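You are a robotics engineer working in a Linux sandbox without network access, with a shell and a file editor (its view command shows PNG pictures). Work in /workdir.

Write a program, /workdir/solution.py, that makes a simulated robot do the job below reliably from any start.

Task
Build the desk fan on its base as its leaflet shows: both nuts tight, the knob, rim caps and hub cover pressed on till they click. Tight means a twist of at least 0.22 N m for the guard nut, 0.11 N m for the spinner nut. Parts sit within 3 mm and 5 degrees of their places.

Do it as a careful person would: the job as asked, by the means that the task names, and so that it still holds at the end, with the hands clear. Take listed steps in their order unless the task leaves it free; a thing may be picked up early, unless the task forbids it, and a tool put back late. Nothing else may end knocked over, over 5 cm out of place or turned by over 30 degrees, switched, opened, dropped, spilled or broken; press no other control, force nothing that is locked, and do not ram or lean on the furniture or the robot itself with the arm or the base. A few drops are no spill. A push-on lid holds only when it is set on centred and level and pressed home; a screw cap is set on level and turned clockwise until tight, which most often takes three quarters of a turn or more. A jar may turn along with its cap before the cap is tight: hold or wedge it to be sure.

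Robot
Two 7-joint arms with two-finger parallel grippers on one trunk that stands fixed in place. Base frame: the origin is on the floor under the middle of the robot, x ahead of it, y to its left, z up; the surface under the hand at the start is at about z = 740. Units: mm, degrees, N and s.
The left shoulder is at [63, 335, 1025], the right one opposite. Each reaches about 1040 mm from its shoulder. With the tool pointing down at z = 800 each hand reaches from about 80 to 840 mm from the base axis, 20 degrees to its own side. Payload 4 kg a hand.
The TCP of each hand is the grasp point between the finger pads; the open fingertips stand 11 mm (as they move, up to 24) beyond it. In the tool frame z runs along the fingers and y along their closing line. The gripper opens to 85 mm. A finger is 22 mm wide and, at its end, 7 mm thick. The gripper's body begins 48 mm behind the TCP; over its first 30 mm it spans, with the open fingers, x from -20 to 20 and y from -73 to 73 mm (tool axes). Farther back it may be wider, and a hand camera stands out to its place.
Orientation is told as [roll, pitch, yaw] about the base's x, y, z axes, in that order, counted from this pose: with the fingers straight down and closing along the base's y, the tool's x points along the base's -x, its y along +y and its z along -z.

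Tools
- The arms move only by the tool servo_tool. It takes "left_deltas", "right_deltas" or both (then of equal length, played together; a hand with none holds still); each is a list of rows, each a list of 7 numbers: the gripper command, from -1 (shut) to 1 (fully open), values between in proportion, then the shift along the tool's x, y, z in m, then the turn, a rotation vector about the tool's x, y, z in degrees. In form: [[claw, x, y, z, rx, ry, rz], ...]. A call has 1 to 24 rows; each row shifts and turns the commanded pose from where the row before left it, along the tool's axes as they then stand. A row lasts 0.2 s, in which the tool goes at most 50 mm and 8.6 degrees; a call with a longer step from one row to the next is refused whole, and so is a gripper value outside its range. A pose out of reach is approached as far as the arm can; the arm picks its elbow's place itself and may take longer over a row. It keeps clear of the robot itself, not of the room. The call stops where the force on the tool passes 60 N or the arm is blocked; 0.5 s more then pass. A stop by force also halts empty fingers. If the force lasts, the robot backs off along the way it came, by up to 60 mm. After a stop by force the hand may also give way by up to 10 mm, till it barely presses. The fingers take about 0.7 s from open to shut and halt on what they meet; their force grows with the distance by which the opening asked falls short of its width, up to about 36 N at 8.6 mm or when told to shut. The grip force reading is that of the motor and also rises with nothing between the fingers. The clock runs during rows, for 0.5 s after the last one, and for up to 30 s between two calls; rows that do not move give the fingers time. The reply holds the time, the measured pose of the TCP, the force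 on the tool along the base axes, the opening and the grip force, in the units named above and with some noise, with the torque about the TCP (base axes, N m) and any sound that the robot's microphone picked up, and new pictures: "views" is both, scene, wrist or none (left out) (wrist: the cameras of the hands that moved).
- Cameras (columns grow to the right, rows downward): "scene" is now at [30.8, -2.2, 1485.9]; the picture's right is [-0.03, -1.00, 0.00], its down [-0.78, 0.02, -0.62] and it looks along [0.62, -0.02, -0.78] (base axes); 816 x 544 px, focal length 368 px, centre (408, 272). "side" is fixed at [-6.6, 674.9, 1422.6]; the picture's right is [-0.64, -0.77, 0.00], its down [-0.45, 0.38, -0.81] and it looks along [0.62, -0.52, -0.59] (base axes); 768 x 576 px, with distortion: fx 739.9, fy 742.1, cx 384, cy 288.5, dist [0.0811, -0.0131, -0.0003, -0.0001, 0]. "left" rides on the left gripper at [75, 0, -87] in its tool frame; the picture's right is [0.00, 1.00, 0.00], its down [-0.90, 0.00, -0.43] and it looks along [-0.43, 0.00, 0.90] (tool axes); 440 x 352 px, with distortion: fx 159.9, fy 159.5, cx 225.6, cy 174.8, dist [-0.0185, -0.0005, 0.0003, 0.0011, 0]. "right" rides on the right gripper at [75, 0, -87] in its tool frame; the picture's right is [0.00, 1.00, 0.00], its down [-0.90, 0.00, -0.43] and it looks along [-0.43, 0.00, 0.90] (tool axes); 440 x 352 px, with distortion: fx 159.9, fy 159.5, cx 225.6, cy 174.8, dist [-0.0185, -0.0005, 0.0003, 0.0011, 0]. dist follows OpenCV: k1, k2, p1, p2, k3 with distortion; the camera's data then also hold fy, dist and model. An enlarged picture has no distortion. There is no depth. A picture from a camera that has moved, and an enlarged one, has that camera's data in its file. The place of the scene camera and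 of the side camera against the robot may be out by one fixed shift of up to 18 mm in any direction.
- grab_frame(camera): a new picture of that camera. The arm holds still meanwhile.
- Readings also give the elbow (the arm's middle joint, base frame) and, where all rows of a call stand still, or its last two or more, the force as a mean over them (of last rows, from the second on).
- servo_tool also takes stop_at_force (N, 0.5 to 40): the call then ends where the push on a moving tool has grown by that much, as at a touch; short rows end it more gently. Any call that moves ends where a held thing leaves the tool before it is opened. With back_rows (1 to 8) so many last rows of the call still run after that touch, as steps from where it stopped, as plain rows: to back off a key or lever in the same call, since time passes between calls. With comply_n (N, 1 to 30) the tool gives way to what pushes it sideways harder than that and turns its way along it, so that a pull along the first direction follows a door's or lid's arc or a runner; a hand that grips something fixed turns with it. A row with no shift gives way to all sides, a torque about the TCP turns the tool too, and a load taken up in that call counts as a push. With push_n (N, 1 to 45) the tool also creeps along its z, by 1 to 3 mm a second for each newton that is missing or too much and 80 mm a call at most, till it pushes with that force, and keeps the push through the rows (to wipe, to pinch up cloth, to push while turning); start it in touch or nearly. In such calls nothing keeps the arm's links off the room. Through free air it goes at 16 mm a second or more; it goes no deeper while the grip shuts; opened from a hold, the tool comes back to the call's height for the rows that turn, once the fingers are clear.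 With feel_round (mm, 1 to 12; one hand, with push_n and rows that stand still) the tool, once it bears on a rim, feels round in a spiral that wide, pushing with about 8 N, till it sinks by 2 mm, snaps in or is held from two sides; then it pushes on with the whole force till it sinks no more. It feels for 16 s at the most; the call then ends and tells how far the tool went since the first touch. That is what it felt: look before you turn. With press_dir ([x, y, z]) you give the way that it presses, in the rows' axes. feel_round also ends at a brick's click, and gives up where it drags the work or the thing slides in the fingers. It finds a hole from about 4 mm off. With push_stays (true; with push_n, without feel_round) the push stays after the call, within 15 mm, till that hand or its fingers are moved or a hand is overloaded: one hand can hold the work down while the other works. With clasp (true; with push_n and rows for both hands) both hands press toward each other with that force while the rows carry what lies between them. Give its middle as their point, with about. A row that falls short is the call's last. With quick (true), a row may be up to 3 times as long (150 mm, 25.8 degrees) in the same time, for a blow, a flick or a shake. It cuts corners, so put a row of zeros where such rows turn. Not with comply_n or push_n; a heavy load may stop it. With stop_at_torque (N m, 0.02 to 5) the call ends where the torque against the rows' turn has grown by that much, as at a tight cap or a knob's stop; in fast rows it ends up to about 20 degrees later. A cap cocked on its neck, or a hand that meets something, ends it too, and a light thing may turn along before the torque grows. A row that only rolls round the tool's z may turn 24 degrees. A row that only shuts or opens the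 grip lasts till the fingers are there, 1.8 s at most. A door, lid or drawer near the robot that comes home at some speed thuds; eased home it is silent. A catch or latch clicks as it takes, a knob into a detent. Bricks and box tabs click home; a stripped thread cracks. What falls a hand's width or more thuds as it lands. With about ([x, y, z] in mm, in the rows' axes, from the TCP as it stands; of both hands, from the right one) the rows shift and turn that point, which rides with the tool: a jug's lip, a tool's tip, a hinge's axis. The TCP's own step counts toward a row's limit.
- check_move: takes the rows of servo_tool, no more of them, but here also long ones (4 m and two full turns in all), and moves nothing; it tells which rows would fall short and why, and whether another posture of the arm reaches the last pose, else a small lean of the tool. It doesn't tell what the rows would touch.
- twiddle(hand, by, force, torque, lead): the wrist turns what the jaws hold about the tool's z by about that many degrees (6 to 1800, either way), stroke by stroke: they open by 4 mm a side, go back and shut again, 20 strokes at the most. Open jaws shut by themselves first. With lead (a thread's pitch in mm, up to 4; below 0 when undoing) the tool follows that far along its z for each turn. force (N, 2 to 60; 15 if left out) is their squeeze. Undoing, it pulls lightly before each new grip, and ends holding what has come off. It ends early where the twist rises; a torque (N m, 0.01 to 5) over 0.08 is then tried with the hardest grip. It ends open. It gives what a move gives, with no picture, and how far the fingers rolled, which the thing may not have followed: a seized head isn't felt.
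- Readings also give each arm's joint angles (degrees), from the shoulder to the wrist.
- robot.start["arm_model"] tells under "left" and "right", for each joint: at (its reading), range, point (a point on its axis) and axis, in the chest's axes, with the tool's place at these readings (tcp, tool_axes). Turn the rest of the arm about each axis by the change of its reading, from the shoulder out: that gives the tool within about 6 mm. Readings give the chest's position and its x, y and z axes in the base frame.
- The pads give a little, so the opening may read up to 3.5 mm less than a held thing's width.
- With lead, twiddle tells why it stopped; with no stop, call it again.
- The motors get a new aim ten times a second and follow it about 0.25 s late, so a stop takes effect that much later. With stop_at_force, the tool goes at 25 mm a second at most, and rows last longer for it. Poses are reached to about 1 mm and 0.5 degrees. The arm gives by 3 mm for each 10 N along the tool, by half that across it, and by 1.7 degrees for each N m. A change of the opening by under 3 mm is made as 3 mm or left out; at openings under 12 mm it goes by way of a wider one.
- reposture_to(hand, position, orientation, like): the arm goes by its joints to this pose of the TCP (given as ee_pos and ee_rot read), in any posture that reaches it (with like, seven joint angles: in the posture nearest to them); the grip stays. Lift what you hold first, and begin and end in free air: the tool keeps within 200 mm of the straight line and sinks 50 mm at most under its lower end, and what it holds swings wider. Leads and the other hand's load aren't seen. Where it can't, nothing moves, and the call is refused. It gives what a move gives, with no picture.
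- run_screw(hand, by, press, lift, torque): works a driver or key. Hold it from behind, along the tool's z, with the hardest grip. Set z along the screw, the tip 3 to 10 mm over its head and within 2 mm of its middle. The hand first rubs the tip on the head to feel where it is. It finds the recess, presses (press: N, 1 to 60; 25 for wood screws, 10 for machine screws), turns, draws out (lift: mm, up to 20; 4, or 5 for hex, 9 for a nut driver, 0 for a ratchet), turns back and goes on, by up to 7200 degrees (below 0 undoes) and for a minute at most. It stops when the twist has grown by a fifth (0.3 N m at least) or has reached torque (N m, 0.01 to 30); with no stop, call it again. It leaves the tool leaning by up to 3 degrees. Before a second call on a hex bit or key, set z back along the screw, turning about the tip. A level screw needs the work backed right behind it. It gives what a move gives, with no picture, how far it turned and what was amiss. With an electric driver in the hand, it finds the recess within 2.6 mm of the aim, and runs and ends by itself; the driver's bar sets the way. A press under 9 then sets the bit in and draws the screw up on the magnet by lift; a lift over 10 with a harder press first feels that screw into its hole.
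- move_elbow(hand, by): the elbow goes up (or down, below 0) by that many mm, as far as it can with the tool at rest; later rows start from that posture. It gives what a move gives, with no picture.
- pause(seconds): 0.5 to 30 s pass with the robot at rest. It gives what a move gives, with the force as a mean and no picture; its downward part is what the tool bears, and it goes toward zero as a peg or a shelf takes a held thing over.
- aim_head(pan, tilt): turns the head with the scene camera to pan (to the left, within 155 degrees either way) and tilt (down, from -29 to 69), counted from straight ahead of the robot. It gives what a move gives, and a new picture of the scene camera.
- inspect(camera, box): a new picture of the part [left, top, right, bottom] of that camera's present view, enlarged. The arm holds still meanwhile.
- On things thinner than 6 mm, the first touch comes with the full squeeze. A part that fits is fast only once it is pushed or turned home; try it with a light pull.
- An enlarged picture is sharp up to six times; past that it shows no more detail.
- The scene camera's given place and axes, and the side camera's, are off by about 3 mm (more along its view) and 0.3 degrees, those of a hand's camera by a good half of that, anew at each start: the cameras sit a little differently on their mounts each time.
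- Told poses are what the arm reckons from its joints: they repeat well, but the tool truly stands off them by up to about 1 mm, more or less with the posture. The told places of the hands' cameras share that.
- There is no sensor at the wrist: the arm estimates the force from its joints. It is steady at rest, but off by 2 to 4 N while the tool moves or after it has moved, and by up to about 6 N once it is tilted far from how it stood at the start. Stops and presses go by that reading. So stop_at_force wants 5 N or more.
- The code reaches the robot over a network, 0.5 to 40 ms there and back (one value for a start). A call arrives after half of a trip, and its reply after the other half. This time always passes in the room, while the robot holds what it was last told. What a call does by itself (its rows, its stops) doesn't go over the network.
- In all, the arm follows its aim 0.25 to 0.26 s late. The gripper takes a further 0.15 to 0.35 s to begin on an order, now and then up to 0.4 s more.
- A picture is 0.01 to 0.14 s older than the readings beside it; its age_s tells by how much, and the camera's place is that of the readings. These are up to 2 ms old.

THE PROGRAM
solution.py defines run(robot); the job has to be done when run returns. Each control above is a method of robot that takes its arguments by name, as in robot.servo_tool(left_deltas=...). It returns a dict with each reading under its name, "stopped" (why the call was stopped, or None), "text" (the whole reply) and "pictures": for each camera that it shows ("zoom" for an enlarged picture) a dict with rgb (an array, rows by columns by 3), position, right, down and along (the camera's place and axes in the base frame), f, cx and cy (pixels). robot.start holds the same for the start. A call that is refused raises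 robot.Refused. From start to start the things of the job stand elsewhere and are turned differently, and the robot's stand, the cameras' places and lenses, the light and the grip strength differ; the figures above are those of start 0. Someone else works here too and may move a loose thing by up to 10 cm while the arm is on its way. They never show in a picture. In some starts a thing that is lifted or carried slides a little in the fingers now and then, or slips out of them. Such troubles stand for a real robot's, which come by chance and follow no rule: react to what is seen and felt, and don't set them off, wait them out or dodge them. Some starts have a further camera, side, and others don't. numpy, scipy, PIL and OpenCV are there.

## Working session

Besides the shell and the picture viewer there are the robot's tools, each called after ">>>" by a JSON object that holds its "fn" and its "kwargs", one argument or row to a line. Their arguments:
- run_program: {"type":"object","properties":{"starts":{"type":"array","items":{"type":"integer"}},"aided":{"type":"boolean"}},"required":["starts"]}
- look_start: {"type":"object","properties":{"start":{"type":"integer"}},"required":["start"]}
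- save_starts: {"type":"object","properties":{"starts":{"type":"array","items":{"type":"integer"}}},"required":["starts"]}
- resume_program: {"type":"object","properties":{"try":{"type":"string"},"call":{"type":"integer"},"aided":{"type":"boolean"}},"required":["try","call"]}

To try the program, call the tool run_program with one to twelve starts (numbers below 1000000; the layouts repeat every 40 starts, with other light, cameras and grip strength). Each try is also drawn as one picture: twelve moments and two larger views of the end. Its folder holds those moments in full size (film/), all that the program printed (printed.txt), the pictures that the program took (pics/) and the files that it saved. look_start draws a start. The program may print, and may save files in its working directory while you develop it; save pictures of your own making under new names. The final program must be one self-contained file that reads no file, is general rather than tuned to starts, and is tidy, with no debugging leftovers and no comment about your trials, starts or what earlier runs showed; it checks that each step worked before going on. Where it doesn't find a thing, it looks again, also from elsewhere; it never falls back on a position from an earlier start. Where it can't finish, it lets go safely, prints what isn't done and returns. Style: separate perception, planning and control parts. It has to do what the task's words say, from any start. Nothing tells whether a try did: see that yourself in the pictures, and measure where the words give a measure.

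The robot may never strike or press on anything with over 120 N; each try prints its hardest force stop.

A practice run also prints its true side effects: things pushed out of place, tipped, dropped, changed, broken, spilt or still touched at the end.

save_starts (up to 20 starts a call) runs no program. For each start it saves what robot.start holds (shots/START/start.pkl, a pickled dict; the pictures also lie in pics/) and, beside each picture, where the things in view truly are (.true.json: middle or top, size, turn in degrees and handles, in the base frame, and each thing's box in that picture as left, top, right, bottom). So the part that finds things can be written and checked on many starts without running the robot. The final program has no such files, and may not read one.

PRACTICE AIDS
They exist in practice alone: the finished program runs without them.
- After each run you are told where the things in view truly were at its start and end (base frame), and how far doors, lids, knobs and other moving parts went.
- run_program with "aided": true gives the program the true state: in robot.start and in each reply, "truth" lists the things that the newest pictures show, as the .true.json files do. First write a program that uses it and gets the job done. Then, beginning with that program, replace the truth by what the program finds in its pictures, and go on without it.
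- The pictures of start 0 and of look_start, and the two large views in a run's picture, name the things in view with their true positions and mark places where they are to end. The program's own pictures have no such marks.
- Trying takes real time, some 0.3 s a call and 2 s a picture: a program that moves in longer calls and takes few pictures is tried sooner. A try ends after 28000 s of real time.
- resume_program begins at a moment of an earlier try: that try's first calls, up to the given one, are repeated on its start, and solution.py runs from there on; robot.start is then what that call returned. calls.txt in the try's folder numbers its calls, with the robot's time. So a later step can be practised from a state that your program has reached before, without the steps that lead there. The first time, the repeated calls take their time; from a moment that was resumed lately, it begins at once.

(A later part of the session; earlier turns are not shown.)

```bash
cd /workdir; cat src/d_fit.py src/f_measure.py
```

```text
# ============================================================================
# Perception, fine: fitting a part's outline to the edges in pictures
# ============================================================================

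BLUENESS = np.array([0, 0, 1, 1, -1, 0, 0])      # sign of blue minus red, by tone


def camera_pose(picture):
    u, _, vt = np.linalg.svd(np.stack([picture[k] for k in ("right", "down", "along")], 1))
    return Pose(picture["position"], u @ vt)


class View:
    """An undistorted picture, its camera, and the robot's own parts that stand in it."""

    def __init__(self, picture, mount, gains, screens=()):
        self.picture, self.screens = picture, list(screens)
        self.told = camera_pose(picture)
        self.pose = self.told @ mount
        self.f = picture["f"]
        self.centre = np.array([picture["cx"], picture["cy"]]) - 0.5
        self.rgb = cv2.GaussianBlur(picture["rgb"].astype(np.float32), (0, 0), 0.8)
        self.rgb *= np.float32(gains)
        self.size = np.array(self.rgb.shape[1::-1])
        self.cues = np.dstack([self.rgb.mean(2), self.rgb[..., 2] - self.rgb[..., 0]])

    def project(self, points):
        local = (points - self.pose.p) @ self.pose.R
        return local[..., :2] / np.maximum(local[..., 2:], 1.0) * self.f + self.centre

    def rays(self, pixels):
        flat = (pixels - self.centre) / self.f
        return unit(np.c_[flat, np.ones(len(flat))] @ self.pose.R.T)

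    def shows(self, pixels, margin=0):
        return ((pixels >= margin) & (pixels < self.size - 1 - margin)).all(-1)

    def mm_per_pixel(self, point):
        return max((point - self.pose.p) @ self.pose.R[:, 2], 30.0) / self.f

    def sample(self, image, pixels):
        pixels = pixels.astype(np.float32)
        return cv2.remap(image, pixels[..., 0], pixels[..., 1], cv2.INTER_LINEAR,
                         borderMode=cv2.BORDER_REPLICATE)


class Model:
    """Parts that move as one, as (part, place in the model). Other parts may hide some of it:
    those near it, and those that may be on it and would move with it."""

    def __init__(self, members, near=(), maybe=()):
        self.members, self.near, self.maybe = list(members), list(near), list(maybe)

    @staticmethod
    def of(part, near=()):
        return Model([(part, Pose())], near)


def _visible_edges(view, solids, pose, screens, spacing):
    """Outline points that stand out in a view, their normals in it, and the sign of each step."""
    scale = view.mm_per_pixel(pose.p)
    eye = pose.inverse()(view.pose.p)
    points, outward = [], []
    for solid in solids:
        if solid.sharp:
            for p, along, out, rounding in solid.outline(eye, scale * spacing):
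                across = unit(np.cross(along, p - eye))
                across *= np.where((across * out).sum(1) < 0, -1, 1)[:, None]
                points.append(p + rounding * across)
                outward.append(across)
    points, outward = np.concatenate(points), np.concatenate(outward)
    pixels = view.project(pose(points))
    inside = view.shows(pixels, 3)
    points, outward, pixels = points[inside], outward[inside], pixels[inside]
    normals = unit(view.project(pose(points + 0.1 * outward)) - pixels)

    sides = np.r_[pixels - 1.5 * normals, pixels + max(1.5, 0.7 / scale) * normals]
    depths, tones = first_hit(view.pose.p, view.rays(sides), [(solids, pose)] + screens)
    inner_depth, outer_depth = depths.reshape(2, -1) - np.linalg.norm(points - eye, axis=1)
    inner, outer = tones.reshape(2, -1)
    seen = (np.abs(inner_depth) < 8) & (outer_depth > -2) & (inner != HAND) & (outer != HAND)
    stands_out = (outer_depth > 4) & ((inner != NAVY) | (outer != NAVY))
    keep = seen & ((inner != outer) | stands_out)
    return points[keep], normals[keep], np.sign(BLUENESS[outer] - BLUENESS[inner])[keep]


class Outline:
    """The edge points of a model that a view should show."""

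    def __init__(self, view, model, pose, spacing=4.0):
        placed = [(part, pose @ local) for part, local in model.members + model.maybe] + model.near
        pieces = []
        for index, (part, local) in enumerate(model.members):
            screens = [(other.cover, at) for k, (other, at) in enumerate(placed) if k != index]
            points, normals, sign = _visible_edges(
                view, part.solids, pose @ local, screens + view.screens, spacing)
            pieces.append((local(points), normals, sign))
        self.view = view
        self.points, self.normals, self.sign = map(np.concatenate, zip(*pieces))

    def steps(self, spots, width):
        """The steps in brightness and in blueness across each edge at these pixels."""
        across = width * self.normals[:, None]
        outer = self.view.sample(self.view.cues, spots + across)
        inner = self.view.sample(self.view.cues, spots - across)
        sign = self.sign[:, None]
        change = outer - inner
        step = np.where(sign != 0, sign * change[..., 1], 0.8 * np.abs(change[..., 0]))
        return step, (outer[..., 0] + inner[..., 0]) / 2 + 20

    def find(self, pose, reach):
        """Offsets to the nearest strong edges along the normals, and their strengths."""
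        offsets = np.arange(-reach, reach + 0.01, 0.5)
        pixels = self.view.project(pose(self.points))
        step, level = self.steps(pixels[:, None] + offsets[:, None] * self.normals[:, None], 1.2)
        contrast = step / level.mean(1, keepdims=True)
        best = (contrast * (1 - 0.4 * (offsets / reach) ** 2)).argmax(1)
        best = np.clip(best, 1, len(offsets) - 2)
        a, b, c = (contrast[np.arange(len(best)), best + k] for k in (-1, 0, 1))
        found = (b > 0.045) & (b >= a - 0.02) & (b >= c - 0.02)
        fraction = np.clip(0.5 * (a - c) / np.minimum(a - 2 * b + c, -1e-6), -1, 1)
        return offsets[best] + 0.5 * fraction, np.where(found, np.minimum(b / 0.2, 1), 0)

    def slopes(self, pose):
        """How each edge moves along its normal, in pixels, as its point moves in the room."""
        view = self.view
        local = (pose(self.points) - view.pose.p) @ view.pose.R
        flat = local[:, :2] / local[:, 2:]
        slope = np.c_[self.normals, -(self.normals * flat).sum(1)] * view.f / local[:, 2:]
        return slope @ view.pose.R.T

    def evidence(self, pose, reach):
        """Offsets and weights of the edges; a view counts as about 30 free points."""
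        offsets, strength = self.find(pose, reach)
        weights = strength / (1 + (offsets / (0.4 * reach)) ** 2) ** 2
        return offsets, weights * min(1.0, 30 / max(weights.sum(), 1e-6)) / 0.5 ** 2


def slide_to_fit(view, model, pose, reach, turns=(0.0,)):
    """The best of many level shifts of up to reach, and of the given turns, of a pose."""
    scale = view.mm_per_pixel(pose.p)
    pitch = max(min(2.5 * scale, 2.0), reach / 12)
    steps = pitch * np.arange(-12, 13)
    shifts = np.array([(x, y, 0) for x in steps for y in steps if np.hypot(x, y) <= reach + pitch])
    best_score, best = -1.0, pose
    for angle in turns:
        turned = Pose(pose.p, pose.R @ turn(UP * angle))
        outline = Outline(view, model, turned, spacing=8)
        if len(outline.points) >= 8:
            spots = view.project(turned(outline.points)[:, None] + shifts)
            step, level = outline.steps(spots, max(2.0, 0.7 * pitch / scale))
            scores = np.clip(step / level / 0.4, -0.5, 1).mean(0)
            if scores.max() > best_score:
                best_score, best = scores.max(), turned.shifted(shifts[scores.argmax()])
    return best


def fit_pose(views, model, pose, spread, slack=2.0):
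    """Refines a pose; also gives the share of the outline that is found within slack pixels.

    spread: how far the pose may be off in x, y, z and about these axes.
    """
    start, stiffness = pose, 1 / np.square(spread)
    for index, reach in enumerate(slack * np.array([3.5, 2.5, 2, 1.5, 1.25, 1.25])):
        if index % 2 == 0:
            outlines = [Outline(view, model, pose) for view in views]
            outlines = [outline for outline in outlines if len(outline.points) >= 8]
        if not outlines:
            return start, 0.0
        moved = np.r_[pose.p - start.p, rotvec_of(pose.R @ start.R.T)]
        matrix, vector = np.diag(stiffness), -stiffness * moved
        for outline in outlines:
            offsets, weights = outline.evidence(pose, reach)
            slope = outline.slopes(pose)
            rows = np.c_[slope, np.radians(np.cross(outline.points @ pose.R.T, slope))]
            matrix += rows.T @ (rows * weights[:, None])
            vector += rows.T @ (weights * offsets)
        pose = pose.nudged(np.linalg.solve(matrix, vector))
    offsets, strength = np.concatenate([o.find(pose, 2 * slack) for o in outlines], axis=1)
    return pose, float(((np.abs(offsets) < slack) & (strength > 0)).mean())


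def fit_mount(views, model, pose, reaches=(9, 7, 5, 4, 3, 2.5, 2.5)):
    """How a hand's camera truly sits, from views of one upright thing from several sides."""
    stiffness = 1 / np.square([50, 50, 0.1, 0.02, 0.02, 10, 1.5, 1.5, 2.0, 0.15, 0.15, 0.15])
    start, mount = pose, np.zeros(6)
    for reach in reaches:
        moved = np.r_[pose.p - start.p, rotvec_of(pose.R @ start.R.T), mount]
        matrix, vector = np.diag(stiffness), -stiffness * moved
        for view in views:
            view.pose = view.told @ Pose().nudged(mount)
            outline = Outline(view, model, pose)
            if not len(outline.points):
                continue
            offsets, weights = outline.evidence(pose, reach)
            slope, points = outline.slopes(pose), pose(outline.points)
            rows = np.c_[slope, np.radians(np.cross(points - pose.p, slope)), -slope @ view.told.R,
                         -np.radians(np.cross(points - view.pose.p, slope)) @ view.told.R]
            matrix += 0.1 * rows.T @ (rows * weights[:, None])
            vector += 0.1 * rows.T @ (weights * offsets)
        step = np.linalg.solve(matrix, vector)
        pose, mount = pose.nudged(step[:6]), mount + step[6:]
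    return Pose().nudged(mount), pose


# ============================================================================
# Perception, measuring: where a part stands, how it is held, how it is seated
# ============================================================================

LEVEL = (4, 4, 0.05, 0.02, 0.02, 4)
SLIDING = (4, 4, 0.05, 0.02, 0.02, 0.02)
SINKING = (0.05, 0.05, 4, 0.02, 0.02, 0.02)
UPRIGHT = (4, 4, 4, 0.02, 0.02, 0.02)
FREE = (4, 4, 4, 5, 5, 4)
ROCKING = (10, 10, 10, 10, 10, 0.02)
ENOUGH = 0.48                                    # of an outline, to take a part as found
SURELY = 0.6                                     # of it, to take a part as fitted
PLAINLY = 0.75                                   # of it, to try no other pose
CLEARLY = 0.08                                   # more of it, to prefer a less likely pose
SOCKET_DARK = 0.2


def turns_of(part, within):
    """The turns to try for a part whose yaw is known within so many degrees."""
    within = min(within, part.period / 2)
    return np.linspace(-within, within, 2 * int(np.ceil(within / 4)) + 1)


def locate(view, model, pose, reach, turns=(0.0,), spread=LEVEL):
    """A level model within reach of a pose, and the share of its outline that is found."""
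    pose = slide_to_fit(view, model, pose, reach, turns)
    if reach > 12:
        pose = slide_to_fit(view, model, pose, reach / 5, (-2, 0, 2) if len(turns) > 1 else turns)
    return fit_pose([view], model, pose, spread)


def locate_base(view, pose):
    """The bare base, turned any way, near a spot."""
    model = Model.of(BASE)
    pose = slide_to_fit(view, model, pose, 8, range(0, 360, 5))
    return max((locate(view, model, Pose.level(pose.p, pose.yaw + turned), 8, turns_of(BASE, 8))
                for turned in (0, 180)), key=lambda fit: fit[1])


def locate_turned(view, model, pose):
    """A model that may have turned any way about its own upright axis."""
    def score(yaw):
        turned = Pose.level(pose.p, yaw)
        outline = Outline(view, model, turned, spacing=8)
        if not len(outline.points):
            return 0.0
        offsets, strength = outline.find(turned, 5)
        return (strength * (np.abs(offsets) < 4)).mean()

    yaw = max(pose.yaw + np.arange(0, 360, 3), key=score)
    unturned, support = fit_pose([view], model, pose, LEVEL)
    return max((unturned, support + CLEARLY),
               *(locate(view, model, Pose.level(pose.p, yaw + quarter), 3, (-2, -1, 0, 1, 2))
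                 for quarter in range(0, 360, 90)), key=lambda fit: fit[1])


def hue_share(view, part, pose):
    """How much of the ring by which a part is spotted has the part's hue."""
    tone, z, inner, outer, _, _ = part.marks[0]
    ring = _ring(1, 0.1)[0] * (inner + outer) / 2 + UP * z
    _, blue, green, _ = colours_at(view, pose(ring)[None])
    return float(hue(tone, blue, green).mean())


def socket_darkness(view, plug, end):
    """How much darker a plug's end face is inside its socket's edge than outside, as a log.

    It is taken at both ends of the face's level diameter, which a slanting view leaves whole.
    """
    arcs = np.array([[heading(side + a) for a in range(-18, 19, 6)] for side in (90, -90)])
    inner, outer = (view.sample(view.cues, view.project(end(arcs * radius)))[..., 0]
                    for radius in (plug.socket - 1.5, plug.socket + 1.5))
    return float(np.log((outer + 6) / (inner + 6)).mean(1).min())


def locate_leaning(view, model, pose, radius):
    """A small round part near a level pose that leans on something with one side."""
    fits = []
    for angle, direction in itertools.product((12, 24), range(0, 360, 45)):
        foot = pose.p + UP * radius * np.sin(np.radians(angle))
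        start = slide_to_fit(view, model, Pose(foot, turn(heading(direction) * angle)), 10)
        fits.append(fit_pose([view], model, start, (4, 4, 1, 5, 5, 0.02)))
    return max(fits, key=lambda fit: fit[1])


def locate_askew(view, part, pose, near):
    """A big part near a pose that may lean on other things, or lie on top of them.

    Among so many poses some fit by chance, so a fit that is not sure counts as none.
    """
    model, sight = Model.of(part, near), view.pose.p - pose.p
    leans = [np.zeros(3)] + [heading(direction) * 18 for direction in range(0, 360, 60)]
    fits = []
    for lift, lean in itertools.product((-28, -14, 0, 14, 28), leans):
        start = Pose(pose.p + sight * lift / sight[2], turn(lean) @ turn(UP * pose.yaw))
        start, _ = fit_pose([view], model, slide_to_fit(view, model, start, 24), ROCKING, 4)
        if start.p[2] > TABLE_Z - 8:
            fits.append(fit_pose([view], model, start, ROCKING))
    fits = [locate(view, model, start, 5, turns_of(part, 45), FREE)
            for start, _ in sorted(fits, key=lambda fit: -fit[1])[:3]]
    fits = [fit for fit in fits if min(fit[1], hue_share(view, part, fit[0])) > SURELY]
    return max([(pose, 0.0)] + fits, key=lambda fit: fit[1])


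def locate_loose(view, part, pose, near):
    """A part near a pose on its ground: the part in the stance that it has, its pose, its support.

    A lying plug keeps the way round that it had, unless one of its ends is in plain sight.
    """
    plug = part.upright
    model = Model.of(plug, near)
    standing, support = locate(view, model, pose, 18, turns_of(plug, 45))
    if part.is_big:
        if support < PLAINLY or pose.p[2] > TRAY_Z + 1:
            standing, support = locate_askew(view, part, pose, near)
        return part, standing, support
    lying, lying_support = pose, 0.0
    if plug.socket:
        lying, lying_support = locate(view, Model.of(plug.lying, near), pose, 18, range(-90, 90, 6))
    if max(support, lying_support) < SURELY and pose.tilt < 1:
        leaning, leaning_support = locate_leaning(view, model, standing, plug.radius)
        if leaning_support > SURELY + CLEARLY:
            standing, support = leaning, leaning_support
    if lying_support < support + CLEARLY:
        top = standing @ Pose(UP * plug.height)
        inverted = plug.socket and socket_darkness(view, plug, top) > SOCKET_DARK
        return plug.inverted if inverted else plug, standing, support
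    for way in (lying, lying @ Pose(R=turn(UP * 180))):
        end = way @ Pose((plug.height / 2, 0, plug.radius), turn([0, 90, 0]))
        if unit(view.pose.p - end.p) @ end.R[:, 2] > 0.25:
            is_open = any(socket_darkness(view, plug, end @ Pose(UP * out)) > SOCKET_DARK
                          for out in (-1.25, -0.5, 0.25))
            return plug.lying, way @ Pose(R=turn(UP * (0 if is_open else 180))), lying_support
    return plug.lying, lying, lying_support


def locate_held(view, part, pose, near):
    """A part in the fingers. It counts as slid along them only where that shows clearly."""
    model = Model.of(part, near)
    firm, support = locate(view, model, pose, 8, turns_of(part, 8))
    slid, slid_support = fit_pose([view], model, firm, FREE if part.period else UPRIGHT)
    moved = np.abs(part.bounds(slid, 0) - part.bounds(firm, 0))[:, 2].max()
    gain = slid_support - support - (CLEARLY if part.period else 0)
    if moved > 2.1 and moved * (1 + 8 * gain) > 2.4:
        return slid, slid_support
    return firm, support


def locate_seated(view, part, low, high, near):
    """A part on its seat, between two poses.

    A round part's outline is like those of the parts under it, so its hue has to show as well.
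    """
    model = Model.of(part, near)
    if part.period:
        pose, _ = locate(view, model, low, 5, turns_of(part, 6))
        pose, support = fit_pose([view], model, pose, FREE)
        if support > SURELY:
            return pose, support
        return locate_askew(view, part, low.shifted(UP * 20), near)
    starts = [low.shifted(UP * dz) for dz in np.arange(0, high.p[2] - low.p[2] + 1.5, 1.5)]
    pose, _ = max((fit_pose([view], model, start, SINKING) for start in starts),
                  key=lambda fit: fit[1])
    pose, support = max((fit_pose([view], model, pose, SLIDING, slack) for slack in (2.0, 3.5)),
                        key=lambda fit: fit[1])
    return pose, min(support, hue_share(view, part, pose))
```

```bash
cd /workdir; cat src/g_plan.py
```

```text
# ============================================================================
# Planning: the leaflet's steps, what stands where, and how the hands take things
# ============================================================================

REST_Z, TRAVEL_Z, HOVER_Z = 1090.0, 985.0, 840.0
FINGER_ROOM = 11.0
FLATTEST_LEAN = 70.0
CRAMPED = 300.0                                  # the wrist keeps this far from the shoulder
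CROWDED = 20.0                                   # the cost of a hand that touches something


class Step:
    """One part onto its host. Heights are those of the part's foot over the table: where it
    meets the fan, where it has surely entered, where it comes to rest, and where it is once
    pressed or screwed home."""

    def __init__(self, part, host, mouth, sunk, rest, home=None, at=(0, 0, 0), torque=None):
        self.part, self.host, self.at, self.torque = part, host, np.array(at, float), torque
        self.mouth, self.sunk, self.rest, self.home = mouth, sunk, rest, home or rest
        self.clicks = home is not None and torque is None


LEAFLET = [
    Step(KNOB, BASE, 40, 35, 29, home=28.3, at=SPINDLE),
    Step(REAR_GUARD, BASE, 157, 102, 100.2),
    Step(GUARD_NUT, BASE, 157, 113.5, 110, home=104.2, torque=0.45),
    Step(PROPELLER, BASE, 157, 131, 121),
    Step(SPINNER, BASE, 157, 154.9, 153, home=147, torque=0.22),
    Step(DOME, REAR_GUARD, 163, 146, 136.2),
    *[Step(RIM_CAP, REAR_GUARD, 152, 147.5, 143, home=142.2, at=heading(a) * PEG_CIRCLE)
      for a in PEG_ANGLES],
    Step(HUB_COVER, DOME, 183, 177, 171.3, home=170.3),
]


class Thing:
    """A part and where it is."""

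    def __init__(self, part, pose):
        self.part, self.pose = part, pose


class World:
    """The table, the loose things on it, and the fan with the parts that it has so far."""

    def __init__(self):
        self.table, self.fan = None, None
        self.built, self.loose = [(BASE, Pose())], []
        self.mirages = []                        # where a closer look did not find a part
        self.misses = []                         # the grips that did not get their part

    def fan_parts(self):
        return [(part, self.fan @ local) for part, local in self.built]

    def plate(self, margin):
        """Points on the table round the base's plate."""
        corners = [np.r_[corner, 0] + heading(a) * (30 + margin)
                   for corner in PLATE_CORNERS for a in range(0, 360, 30)]
        sides = [(x, side * (61.5 + margin), 0) for x in (0, 31, 62) for side in (1, -1)]
        return self.fan(corners + sides)

    def fan_bounds(self, margin):
        """Points round the fan, to frame a picture."""
        return np.concatenate([self.plate(margin), self.fan([[0, 0, BASE.height + margin]]),
                               *(part.bounds(pose, margin) for part, pose in self.fan_parts()[1:])])

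    def parts(self, but=None):
        return self.fan_parts() + [(t.part, t.pose) for t in self.loose if t is not but]

    def loose_ones(self, part):
        return [thing for thing in self.loose if thing.part.upright is part]

    def stands_level(self, thing):
        part, pose = thing.part, thing.pose
        return not (part.fallen or pose.tilt > 3 or pose.p[2] > RIM_Z
                    or self.table.on_edge(part, pose.p))

    def is_wedged(self, thing):
        """A plug that stands level across a tray's rim is caught on it."""
        part, pose = thing.part, thing.pose
        return bool(part.socket) and pose.tilt < 3 and self.table.on_edge(part, pose.p)

    def seat(self, step, height):
        """The pose of a step's part, at this height over the table."""
        host = self.fan @ next(local for part, local in self.built if part is step.host)
        return Pose.level(np.r_[host(step.at)[:2], TABLE_Z + height], host.yaw + bearing(step.at))

    def heights(self, points, parts):
        """The top of whatever stands on the table at these points."""
        heights = self.table.height(points)
        for part, pose in parts:
            near = np.linalg.norm(points[:, :2] - pose.p[:2], axis=1) < part.radius + 5
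            if near.any():
                eye = pose.p + 1e5 * UP
                rays = unit(points[near] - eye)
                tops = eye[2] + first_hit(eye, rays, [(part.cover, pose)])[0] * rays[:, 2]
                heights[near] = np.maximum(heights[near], tops)
        return heights

    def relief(self, part):
        """The heights at which a part would lie on the known ones, by cell of the plan."""
        points = plan_points(TABLE_Z)
        heights = self.heights(points.reshape(-1, 3), self.parts()).reshape(points.shape[:2])
        heights = ndimage.grey_opening(heights, 5)
        heights = np.where((RIM_Z < heights) & (heights < CLUTTER_Z), heights, 0)
        return ndimage.grey_dilation(heights, int(1.4 * part.radius / CELL) if part.is_big else 1)


def hand_hull(width, margin):
    """Points under each piece of a hand that opens round something so wide, in the tool frame."""
    tip, half = fingertip(width), width / 2
    back = half + FINGER_ROOM / 2
    sheets = [(-38, 38, -38, 38, -75), (58, 102, -20, 20, -75), (30, 78, -47, 47, -138),
              (-46, 46, -46, 46, -170), (-50, 50, -50, 50, -240), (-60, 60, -60, 60, -310),
              (-20, 20, -back - 42, back + 42, tip - 52)]
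    for reach, thick, z in ((11, 7, tip), (14, 15, tip - 18), (15, 27, tip - 34)):
        sheets += [(-reach, reach, half + margin, back + thick, z),
                   (-reach, reach, -back - thick, -half - margin, z)]
    return np.array([[(x, y, z + (0.5 if z == tip else margin))
                      for x in np.linspace(x0 - margin, x1 + margin, 7)
                      for y in np.linspace(y0 - margin, y1 + margin, 7)]
                     for x0, x1, y0, y1, z in sheets])


def crowding(world, parts, tools, width):
    """For each tool pose, a cost that grows as the hand comes near other things."""
    costs = np.zeros(len(tools))
    for margin, weight in ((0, CROWDED), (3, 4), (9, 1)):
        hull = hand_hull(width, margin)
        points = np.array([tool(hull) for tool in tools])
        hits = (world.heights(points.reshape(-1, 3), parts).reshape(points.shape[:3])
                > points[..., 2])
        costs += weight * (hits.any(2) + 2 * hits.mean(2)).sum(1)
    return costs


class Reach:
    """Where an arm can put its tool, from the robot's model of it."""

    def __init__(self, model, chest):
        joints = np.array(model["point"])
        self.shoulder = chest + joints[1]
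        self.length = np.linalg.norm(joints[[3, 5]] - joints[[1, 3]], axis=1).sum() - 19
        self.hand = np.linalg.norm(model["tcp"] - joints[5])

    def outward(self, point):
        return unit((point - self.shoulder) * [1, 1, 0])

    def distance(self, point):
        return float(np.linalg.norm((point - self.shoulder)[:2]))

    def shortfall(self, tool):
        """How much nearer to the shoulder the wrist would have to be."""
        wrist = tool([0, 0, -self.hand])
        level = np.sqrt(max(self.length ** 2 - (wrist - self.shoulder)[2] ** 2, 0))
        return max(self.distance(wrist) - level, 0.0)

    def awkwardness(self, tool):
        """How far the wrist is out of reach, or too near to the shoulder."""
        nearness = np.linalg.norm(tool([0, 0, -self.hand]) - self.shoulder)
        return self.shortfall(tool) + max(CRAMPED - nearness, 0)

    def drawn_in(self, tool):
        return tool.shifted(-self.outward(tool.p) * self.shortfall(tool))

    def over(self, point, z, roll=0.0, yaw=None):
        """Fingers down over a point, at a yaw or this far from the middle of the wrist's range."""
        yaw = bearing(self.outward(point)) + 180 + roll if yaw is None else yaw
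        return self.drawn_in(tool_pose([*point[:2], z], yaw))

    def above(self, tool, z):
        """The pose at another height. A hand that lies almost level points down there."""
        if tool.tilt < 190 - FLATTEST_LEAN:
            return self.over(tool.p, z, yaw=yaw_and_tilt(tool)[0])
        return self.drawn_in(Pose([*tool.p[:2], z], tool.R))

    def elbow_up(self, point):
        """Roughly the first six joints' angles with the elbow on top and the tool over a point."""
        return [-bearing(self.outward(point)), 15.0, 0.0, 90.0, 0.0, 75.0]

    def leant(self, tool, pivot):
        """The pose, with the wrist leant toward the shoulder about a pivot till it is in reach.

        Where that serves, it leans about the closing line, which then stays level.
        """
        axis, closing = np.cross(self.outward(tool.p), UP), tool.R[:, 1]
        if abs(closing @ axis) > 0.6:
            axis = closing * np.sign(closing @ axis)
        for angle in np.arange(0, 30.1, 1.0):
            swing = turn(axis * angle)
            leant = Pose(pivot + swing @ (tool.p - pivot) + UP * 0.2 * angle, swing @ tool.R)
            if not self.shortfall(leant):
                break
        return leant

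    def strain(self, tool):
        """A cost for a pose out of reach, or near the end of the last joint's range."""
        roll = abs(wrap(bearing(tool.R[:, 0]) - bearing(self.outward(tool.p))))
        return 5 * self.awkwardness(tool) + roll / 120 + max(roll - 135, 0) ** 2 / 40


def _best_grip(world, reach, thing, styles):
    """Of the grips in these styles, as (offset, lean), the best and its cost.

    Fingers may come to rest on a tray's rim. They stay above one that they would close on.
    """
    part, pose = thing.part, thing.pose
    holds = part.holds or [Pose.level((0, 0, 0), yaw) for yaw in range(0, 360, 10)]
    gaps = [(0, side * (part.width / 2 + out), fingertip(part.width))
            for side in (1, -1) for out in (0, 2, 4, 6)]
    onto_rim = UP * np.clip(RIM_Z + 1.5 - pose.p[2] - part.tips, 0, part.spare)
    tools, raised, costs = [], [], []
    for hold, (offset, lean) in itertools.product(holds, styles):
        slope = np.sin(np.radians(lean))
        higher = 11 * abs(slope) - offset * slope
        between = pose(hold.p + UP * (part.tips + higher))
        tool = tool_pose(between, pose.yaw + hold.yaw, lean)
        tool = reach.leant(tool @ Pose((offset, 0, -fingertip(part.width))), between)
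        astride = (world.table.height(tool(gaps)) > tool(gaps)[:, 2]).any()
        askew = abs(tool.R[:, 1] @ pose.R[:, 2]) * max(part.width, 30)
        sag = 3 * abs(tool.R[:, 0] @ pose.R[:, 0]) * (part is BASE)
        regrip = part is part.upright.lying and (hold is not holds[0] or offset < 5)
        slight = max(abs(offset) - 6, 0) + 10 * max(higher - part.spare, 0) + 10 * astride
        missed = sum(np.linalg.norm(tool.p - miss.p) < 40 and tool.R[:, 0] @ miss.R[:, 0] > 0.95
                     for miss in world.misses)
        raised.append(tool.shifted(onto_rim))
        tools.append(raised[-1] if astride else tool)
        costs.append(reach.strain(tool) + 3 * askew + 40 * (1 + tool.R[2, 2]) + sag + slight
                     + 6 * regrip + 12 * missed)
    others = [(other, at) for other, at in world.parts(but=thing)
              if other is not BASE or part is not BASE]
    costs += (0.25 * crowding(world, others, tools, part.width)
              + 0.75 * crowding(world, others, raised, part.width))
    return tools[costs.argmin()], costs.min()


def plan_grip(world, reach, thing, offset=0.0):
    """The tool pose that takes a thing best; its middle lies offset from the pads' middle.

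    A fallen plug is taken so that the hand can lean far over with it. The hand also leans
    to get at a plug that stands close to something tall.
    """
    plug, leans = thing.part.upright, (-35, -20, 20, 35)
    if thing.part is plug.lying:
        styles = list(itertools.product((-10, -5.5, 0, 5.5, 10), (0, *leans)))
        return _best_grip(world, reach, thing, styles)[0]
    grips = [_best_grip(world, reach, thing, [(5.5, -15) if thing.part.fallen else (offset, 0)])]
    if plug.socket and grips[0][1] > 2 * CROWDED:
        grips.append(_best_grip(world, reach, thing, [(0, lean) for lean in leans]))
    return min(grips, key=lambda grip: grip[1])[0]


def expected_grasp(tool, thing):
    """A thing's pose in the tool's frame, once the pads have centred and squared it."""
    part, grasp = thing.part, tool.inverse() @ thing.pose
    axis = unit(grasp.R[:, 2] * [1, 0, 1])
    along = grasp.R[:, 0] if part.period else np.array([-1.0, 0.0, 0.0])
    across = unit(np.cross(axis, along))
    foot = grasp.p if part.holds else grasp.p * [1, 0, 1]
    return Pose(foot, np.stack([np.cross(across, axis), across, axis], 1))


def plan_placing(world, reach, part, grasp, seat, lift=25.0):
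    """The turn of a seat at which a held part goes onto it best, and the cost of that."""
    seats = [seat @ Pose.level((0, 0, 0), yaw) for yaw in np.arange(0, 360, part.period or 15)]
    tools = [turned @ grasp.inverse() for turned in seats]
    costs = crowding(world, world.parts(), tools, part.width)
    costs += [reach.strain(tool.shifted(UP * lift)) + reach.distance(tool.p) / 200
              for tool in tools]
    return seat.inverse() @ seats[costs.argmin()], costs.min()


def plan_offset(world, reach, step):
    """A rim cap is held at that edge of the pads which will face the fan."""
    if step.part is not RIM_CAP:
        return 0.0
    height = step.part.tips + fingertip(step.part.width)
    seat = world.seat(step, step.rest)
    return min((4.5, -4.5), key=lambda offset: plan_placing(
        world, reach, step.part, Pose((-offset, 0, height), FINGERS_DOWN), seat)[1])


def plan_lookout(reach, part, grasp, tool, coming_from):
    """A pose high over the seat from which the held part leaves the fan in sight."""
    high = Pose([*tool.p[:2], TRAVEL_Z], tool.R)
    if not part.is_big:
        return reach.drawn_in(high)
    sides = (np.sign(grasp.p[1]),) if part.holds else (1, -1)
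    aside = [high @ Pose((-30, side * (part.radius + 30), 0)) for side in sides]
    return reach.drawn_in(min(aside, key=lambda pose: np.linalg.norm(pose.p - coming_from)
                              + 10 * reach.awkwardness(pose)))


def plan_press_way(world, reach, step):
    """Down, leant against the arm's own give and toward the shaft, so the fan does not rock."""
    seat = world.seat(step, 0).p
    inward = (world.fan.p - seat) / PEG_CIRCLE * (step.part is RIM_CAP)
    return -UP - 0.1 * reach.outward(seat) + 0.1 * inward


def clear_spots(world, reach, part, near, distances):
    """Places with flat room for a part and a hand, at such distances from the shoulder.

    Those nearest to a point come first.
    """
    ring = np.array([heading(a) * share for a in range(0, 360, 20) for share in (0.4, 0.7, 1)])
    spots = np.array([(x, y, TABLE_Z) for x in range(280, 760, 20) for y in range(-560, 561, 20)])
    around = (spots[:, None] + ring * (part.radius + 35)).reshape(-1, 3)
    heights = world.heights(around, world.parts()).reshape(len(spots), -1)
    away = np.array([reach.distance(spot) for spot in spots])
    costs = (100 * np.ptp(heights, axis=1) + 100 * np.abs(heights[:, 0] - TABLE_Z - 2)
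             + 10 * np.abs(away - np.clip(away, *distances))
             + 10 * np.clip(210 - np.linalg.norm(spots - world.fan.p, axis=1), 0, None)
             + np.linalg.norm((spots - near)[:, :2], axis=1))
    return [np.r_[spot[:2], world.table.ground(spot)] for spot in spots[np.argsort(costs)[:60]]]


def plan_righting(world, reach, part, grasp, near):
    """A tool pose that sets a fallen plug down a quarter turn nearer to upright, and the thing
    that it is then. None where the grasp or the room does not allow that."""
    plug = part.upright
    stance, top = (plug, -grasp.R[:, 0]) if part is plug.lying else (plug.lying, -grasp.R[:, 2])
    lean = np.degrees(np.arctan2(top[0], -top[2])) % 360 - 90 * stance.fallen
    if lean > FLATTEST_LEAN + 26 or abs(top[1]) > 0.5:
        return None
    from_middle = Pose(-grasp(UP * part.height / 2))
    spots = [Pose.level(spot, bearing(reach.outward(spot)) + 180)
             for spot in clear_spots(world, reach, part, near, (540, 680))]
    tools = [tool_pose(spot(UP * stance.height / 2), spot.yaw, min(lean, FLATTEST_LEAN))
             @ from_middle for spot in spots]
    costs = crowding(world, world.parts(), [tool.shifted(UP * 6) for tool in tools], part.width)
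    best = np.argmin(costs + np.arange(len(costs)) / 10)
    return (tools[best], Thing(stance, spots[best])) if costs[best] < 2 * CROWDED else None


def plan_setting_down(world, reach, part, grasp, near):
    """A tool pose that sets a held part down in the clear, and the thing that it is then."""
    righting = part.fallen and plan_righting(world, reach, part, grasp, near)
    if righting:
        return righting
    point = clear_spots(world, reach, part, near, (320, 640))[0]
    across = Pose.level(point, bearing(reach.outward(point)) + 90)
    spot = across @ plan_placing(world, reach, part, grasp, across)[0]
    return spot @ grasp.inverse(), Thing(part, spot)


def plan_base_shift(world, reaches):
    """A shift over free table that brings the base well within the reach of both hands."""
    snug, roomy, wide = (world.plate(margin) for margin in (3, 8, 25))
    loose = [(thing.part, thing.pose) for thing in world.loose]
    shifts = [np.array([x, y, 0.0]) for x in range(0, -330, -10) for y in range(-100, 101, 10)]

    def cost(shift):
        shaft = world.fan.p + shift
        way = np.concatenate([snug + share * shift for share in np.linspace(0.1, 1, 10)])
        on_the_way = world.heights(way, loose)
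        return (30 * ((on_the_way > TABLE_Z) & (on_the_way < CLUTTER_Z)).sum()
                + 200 * (world.heights(roomy + shift, loose) != TABLE_Z).sum()
                + 20 * (~world.table.area[plan_cells(wide + shift)]).sum()
                + sum(2 * max(reach.distance(shaft) - 580, 0) for reach in reaches)
                + sum(2 * max(190 - np.linalg.norm((pose.p - shaft)[:2]), 0) for _, pose in loose)
                + 0.1 * np.linalg.norm(shift) + 10 * shift.any())

    return min(shifts, key=cost)


def _best_rest(world, reach, rests, work):
    """The tool pose whose shut fingertips bear best on a spot, clear of the other hand.

    rests: the choices as (spot, yaw, lean, roll, cost). work: the other hand works over this point.
    """
    tools = [tool_pose(spot, yaw, lean) @ Pose((0, 0, -fingertip(0)), turn(UP * roll))
             for spot, yaw, lean, roll, _ in rests]
    costs = crowding(world, world.parts(), [tool.shifted(UP * 14) for tool in tools], 0)
    hull = hand_hull(0, 0).reshape(-1, 3)
    for index, tool in enumerate(tools):
        off = tool(hull) - work
        swept = (np.linalg.norm(off[:, :2], axis=1) < 125) & (off[:, 2] > 0)
        costs[index] += 5 * reach.awkwardness(tool) + swept.sum() + rests[index][-1]
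    return tools[costs.argmin()]


def plan_steadying(world, reach):
    """A leant pose that bears on the base's plate, under the guard."""
    side = np.sign(world.fan.inverse()(reach.shoulder)[1])
    spot = world.fan([100, side * 41, 28.2])
    rests = [(spot, world.fan.yaw + side * (90 - swing), lean, roll,
              abs(roll) / 60 + abs(swing - 15) / 30)
             for swing in range(-15, 46, 15) for lean in (40, 50) for roll in (0, 60, -60, 90, -90)]
    return _best_rest(world, reach, rests, world.fan.p + UP * 160)


def plan_tray_hold(world, reach, thing, grip):
    """A leant pose that bears on a tray's floor, close to a thing that the other hand grips."""
    floor, middle = grown(world.table.trays, -14), np.r_[thing.pose.p[:2], TRAY_Z]
    spots = {way: middle + heading(way) * 70 for way in range(0, 360, 10)}
    rests = [(spot, way + swing, 42, roll, abs(swing) / 15 + 1000 * (not floor[plan_cells(spot)]))
             for way, spot in spots.items() for swing in (-30, 0, 30) for roll in (0, 90, -90)]
    return _best_rest(world, reach, rests, grip([35, 0, -40]))
```

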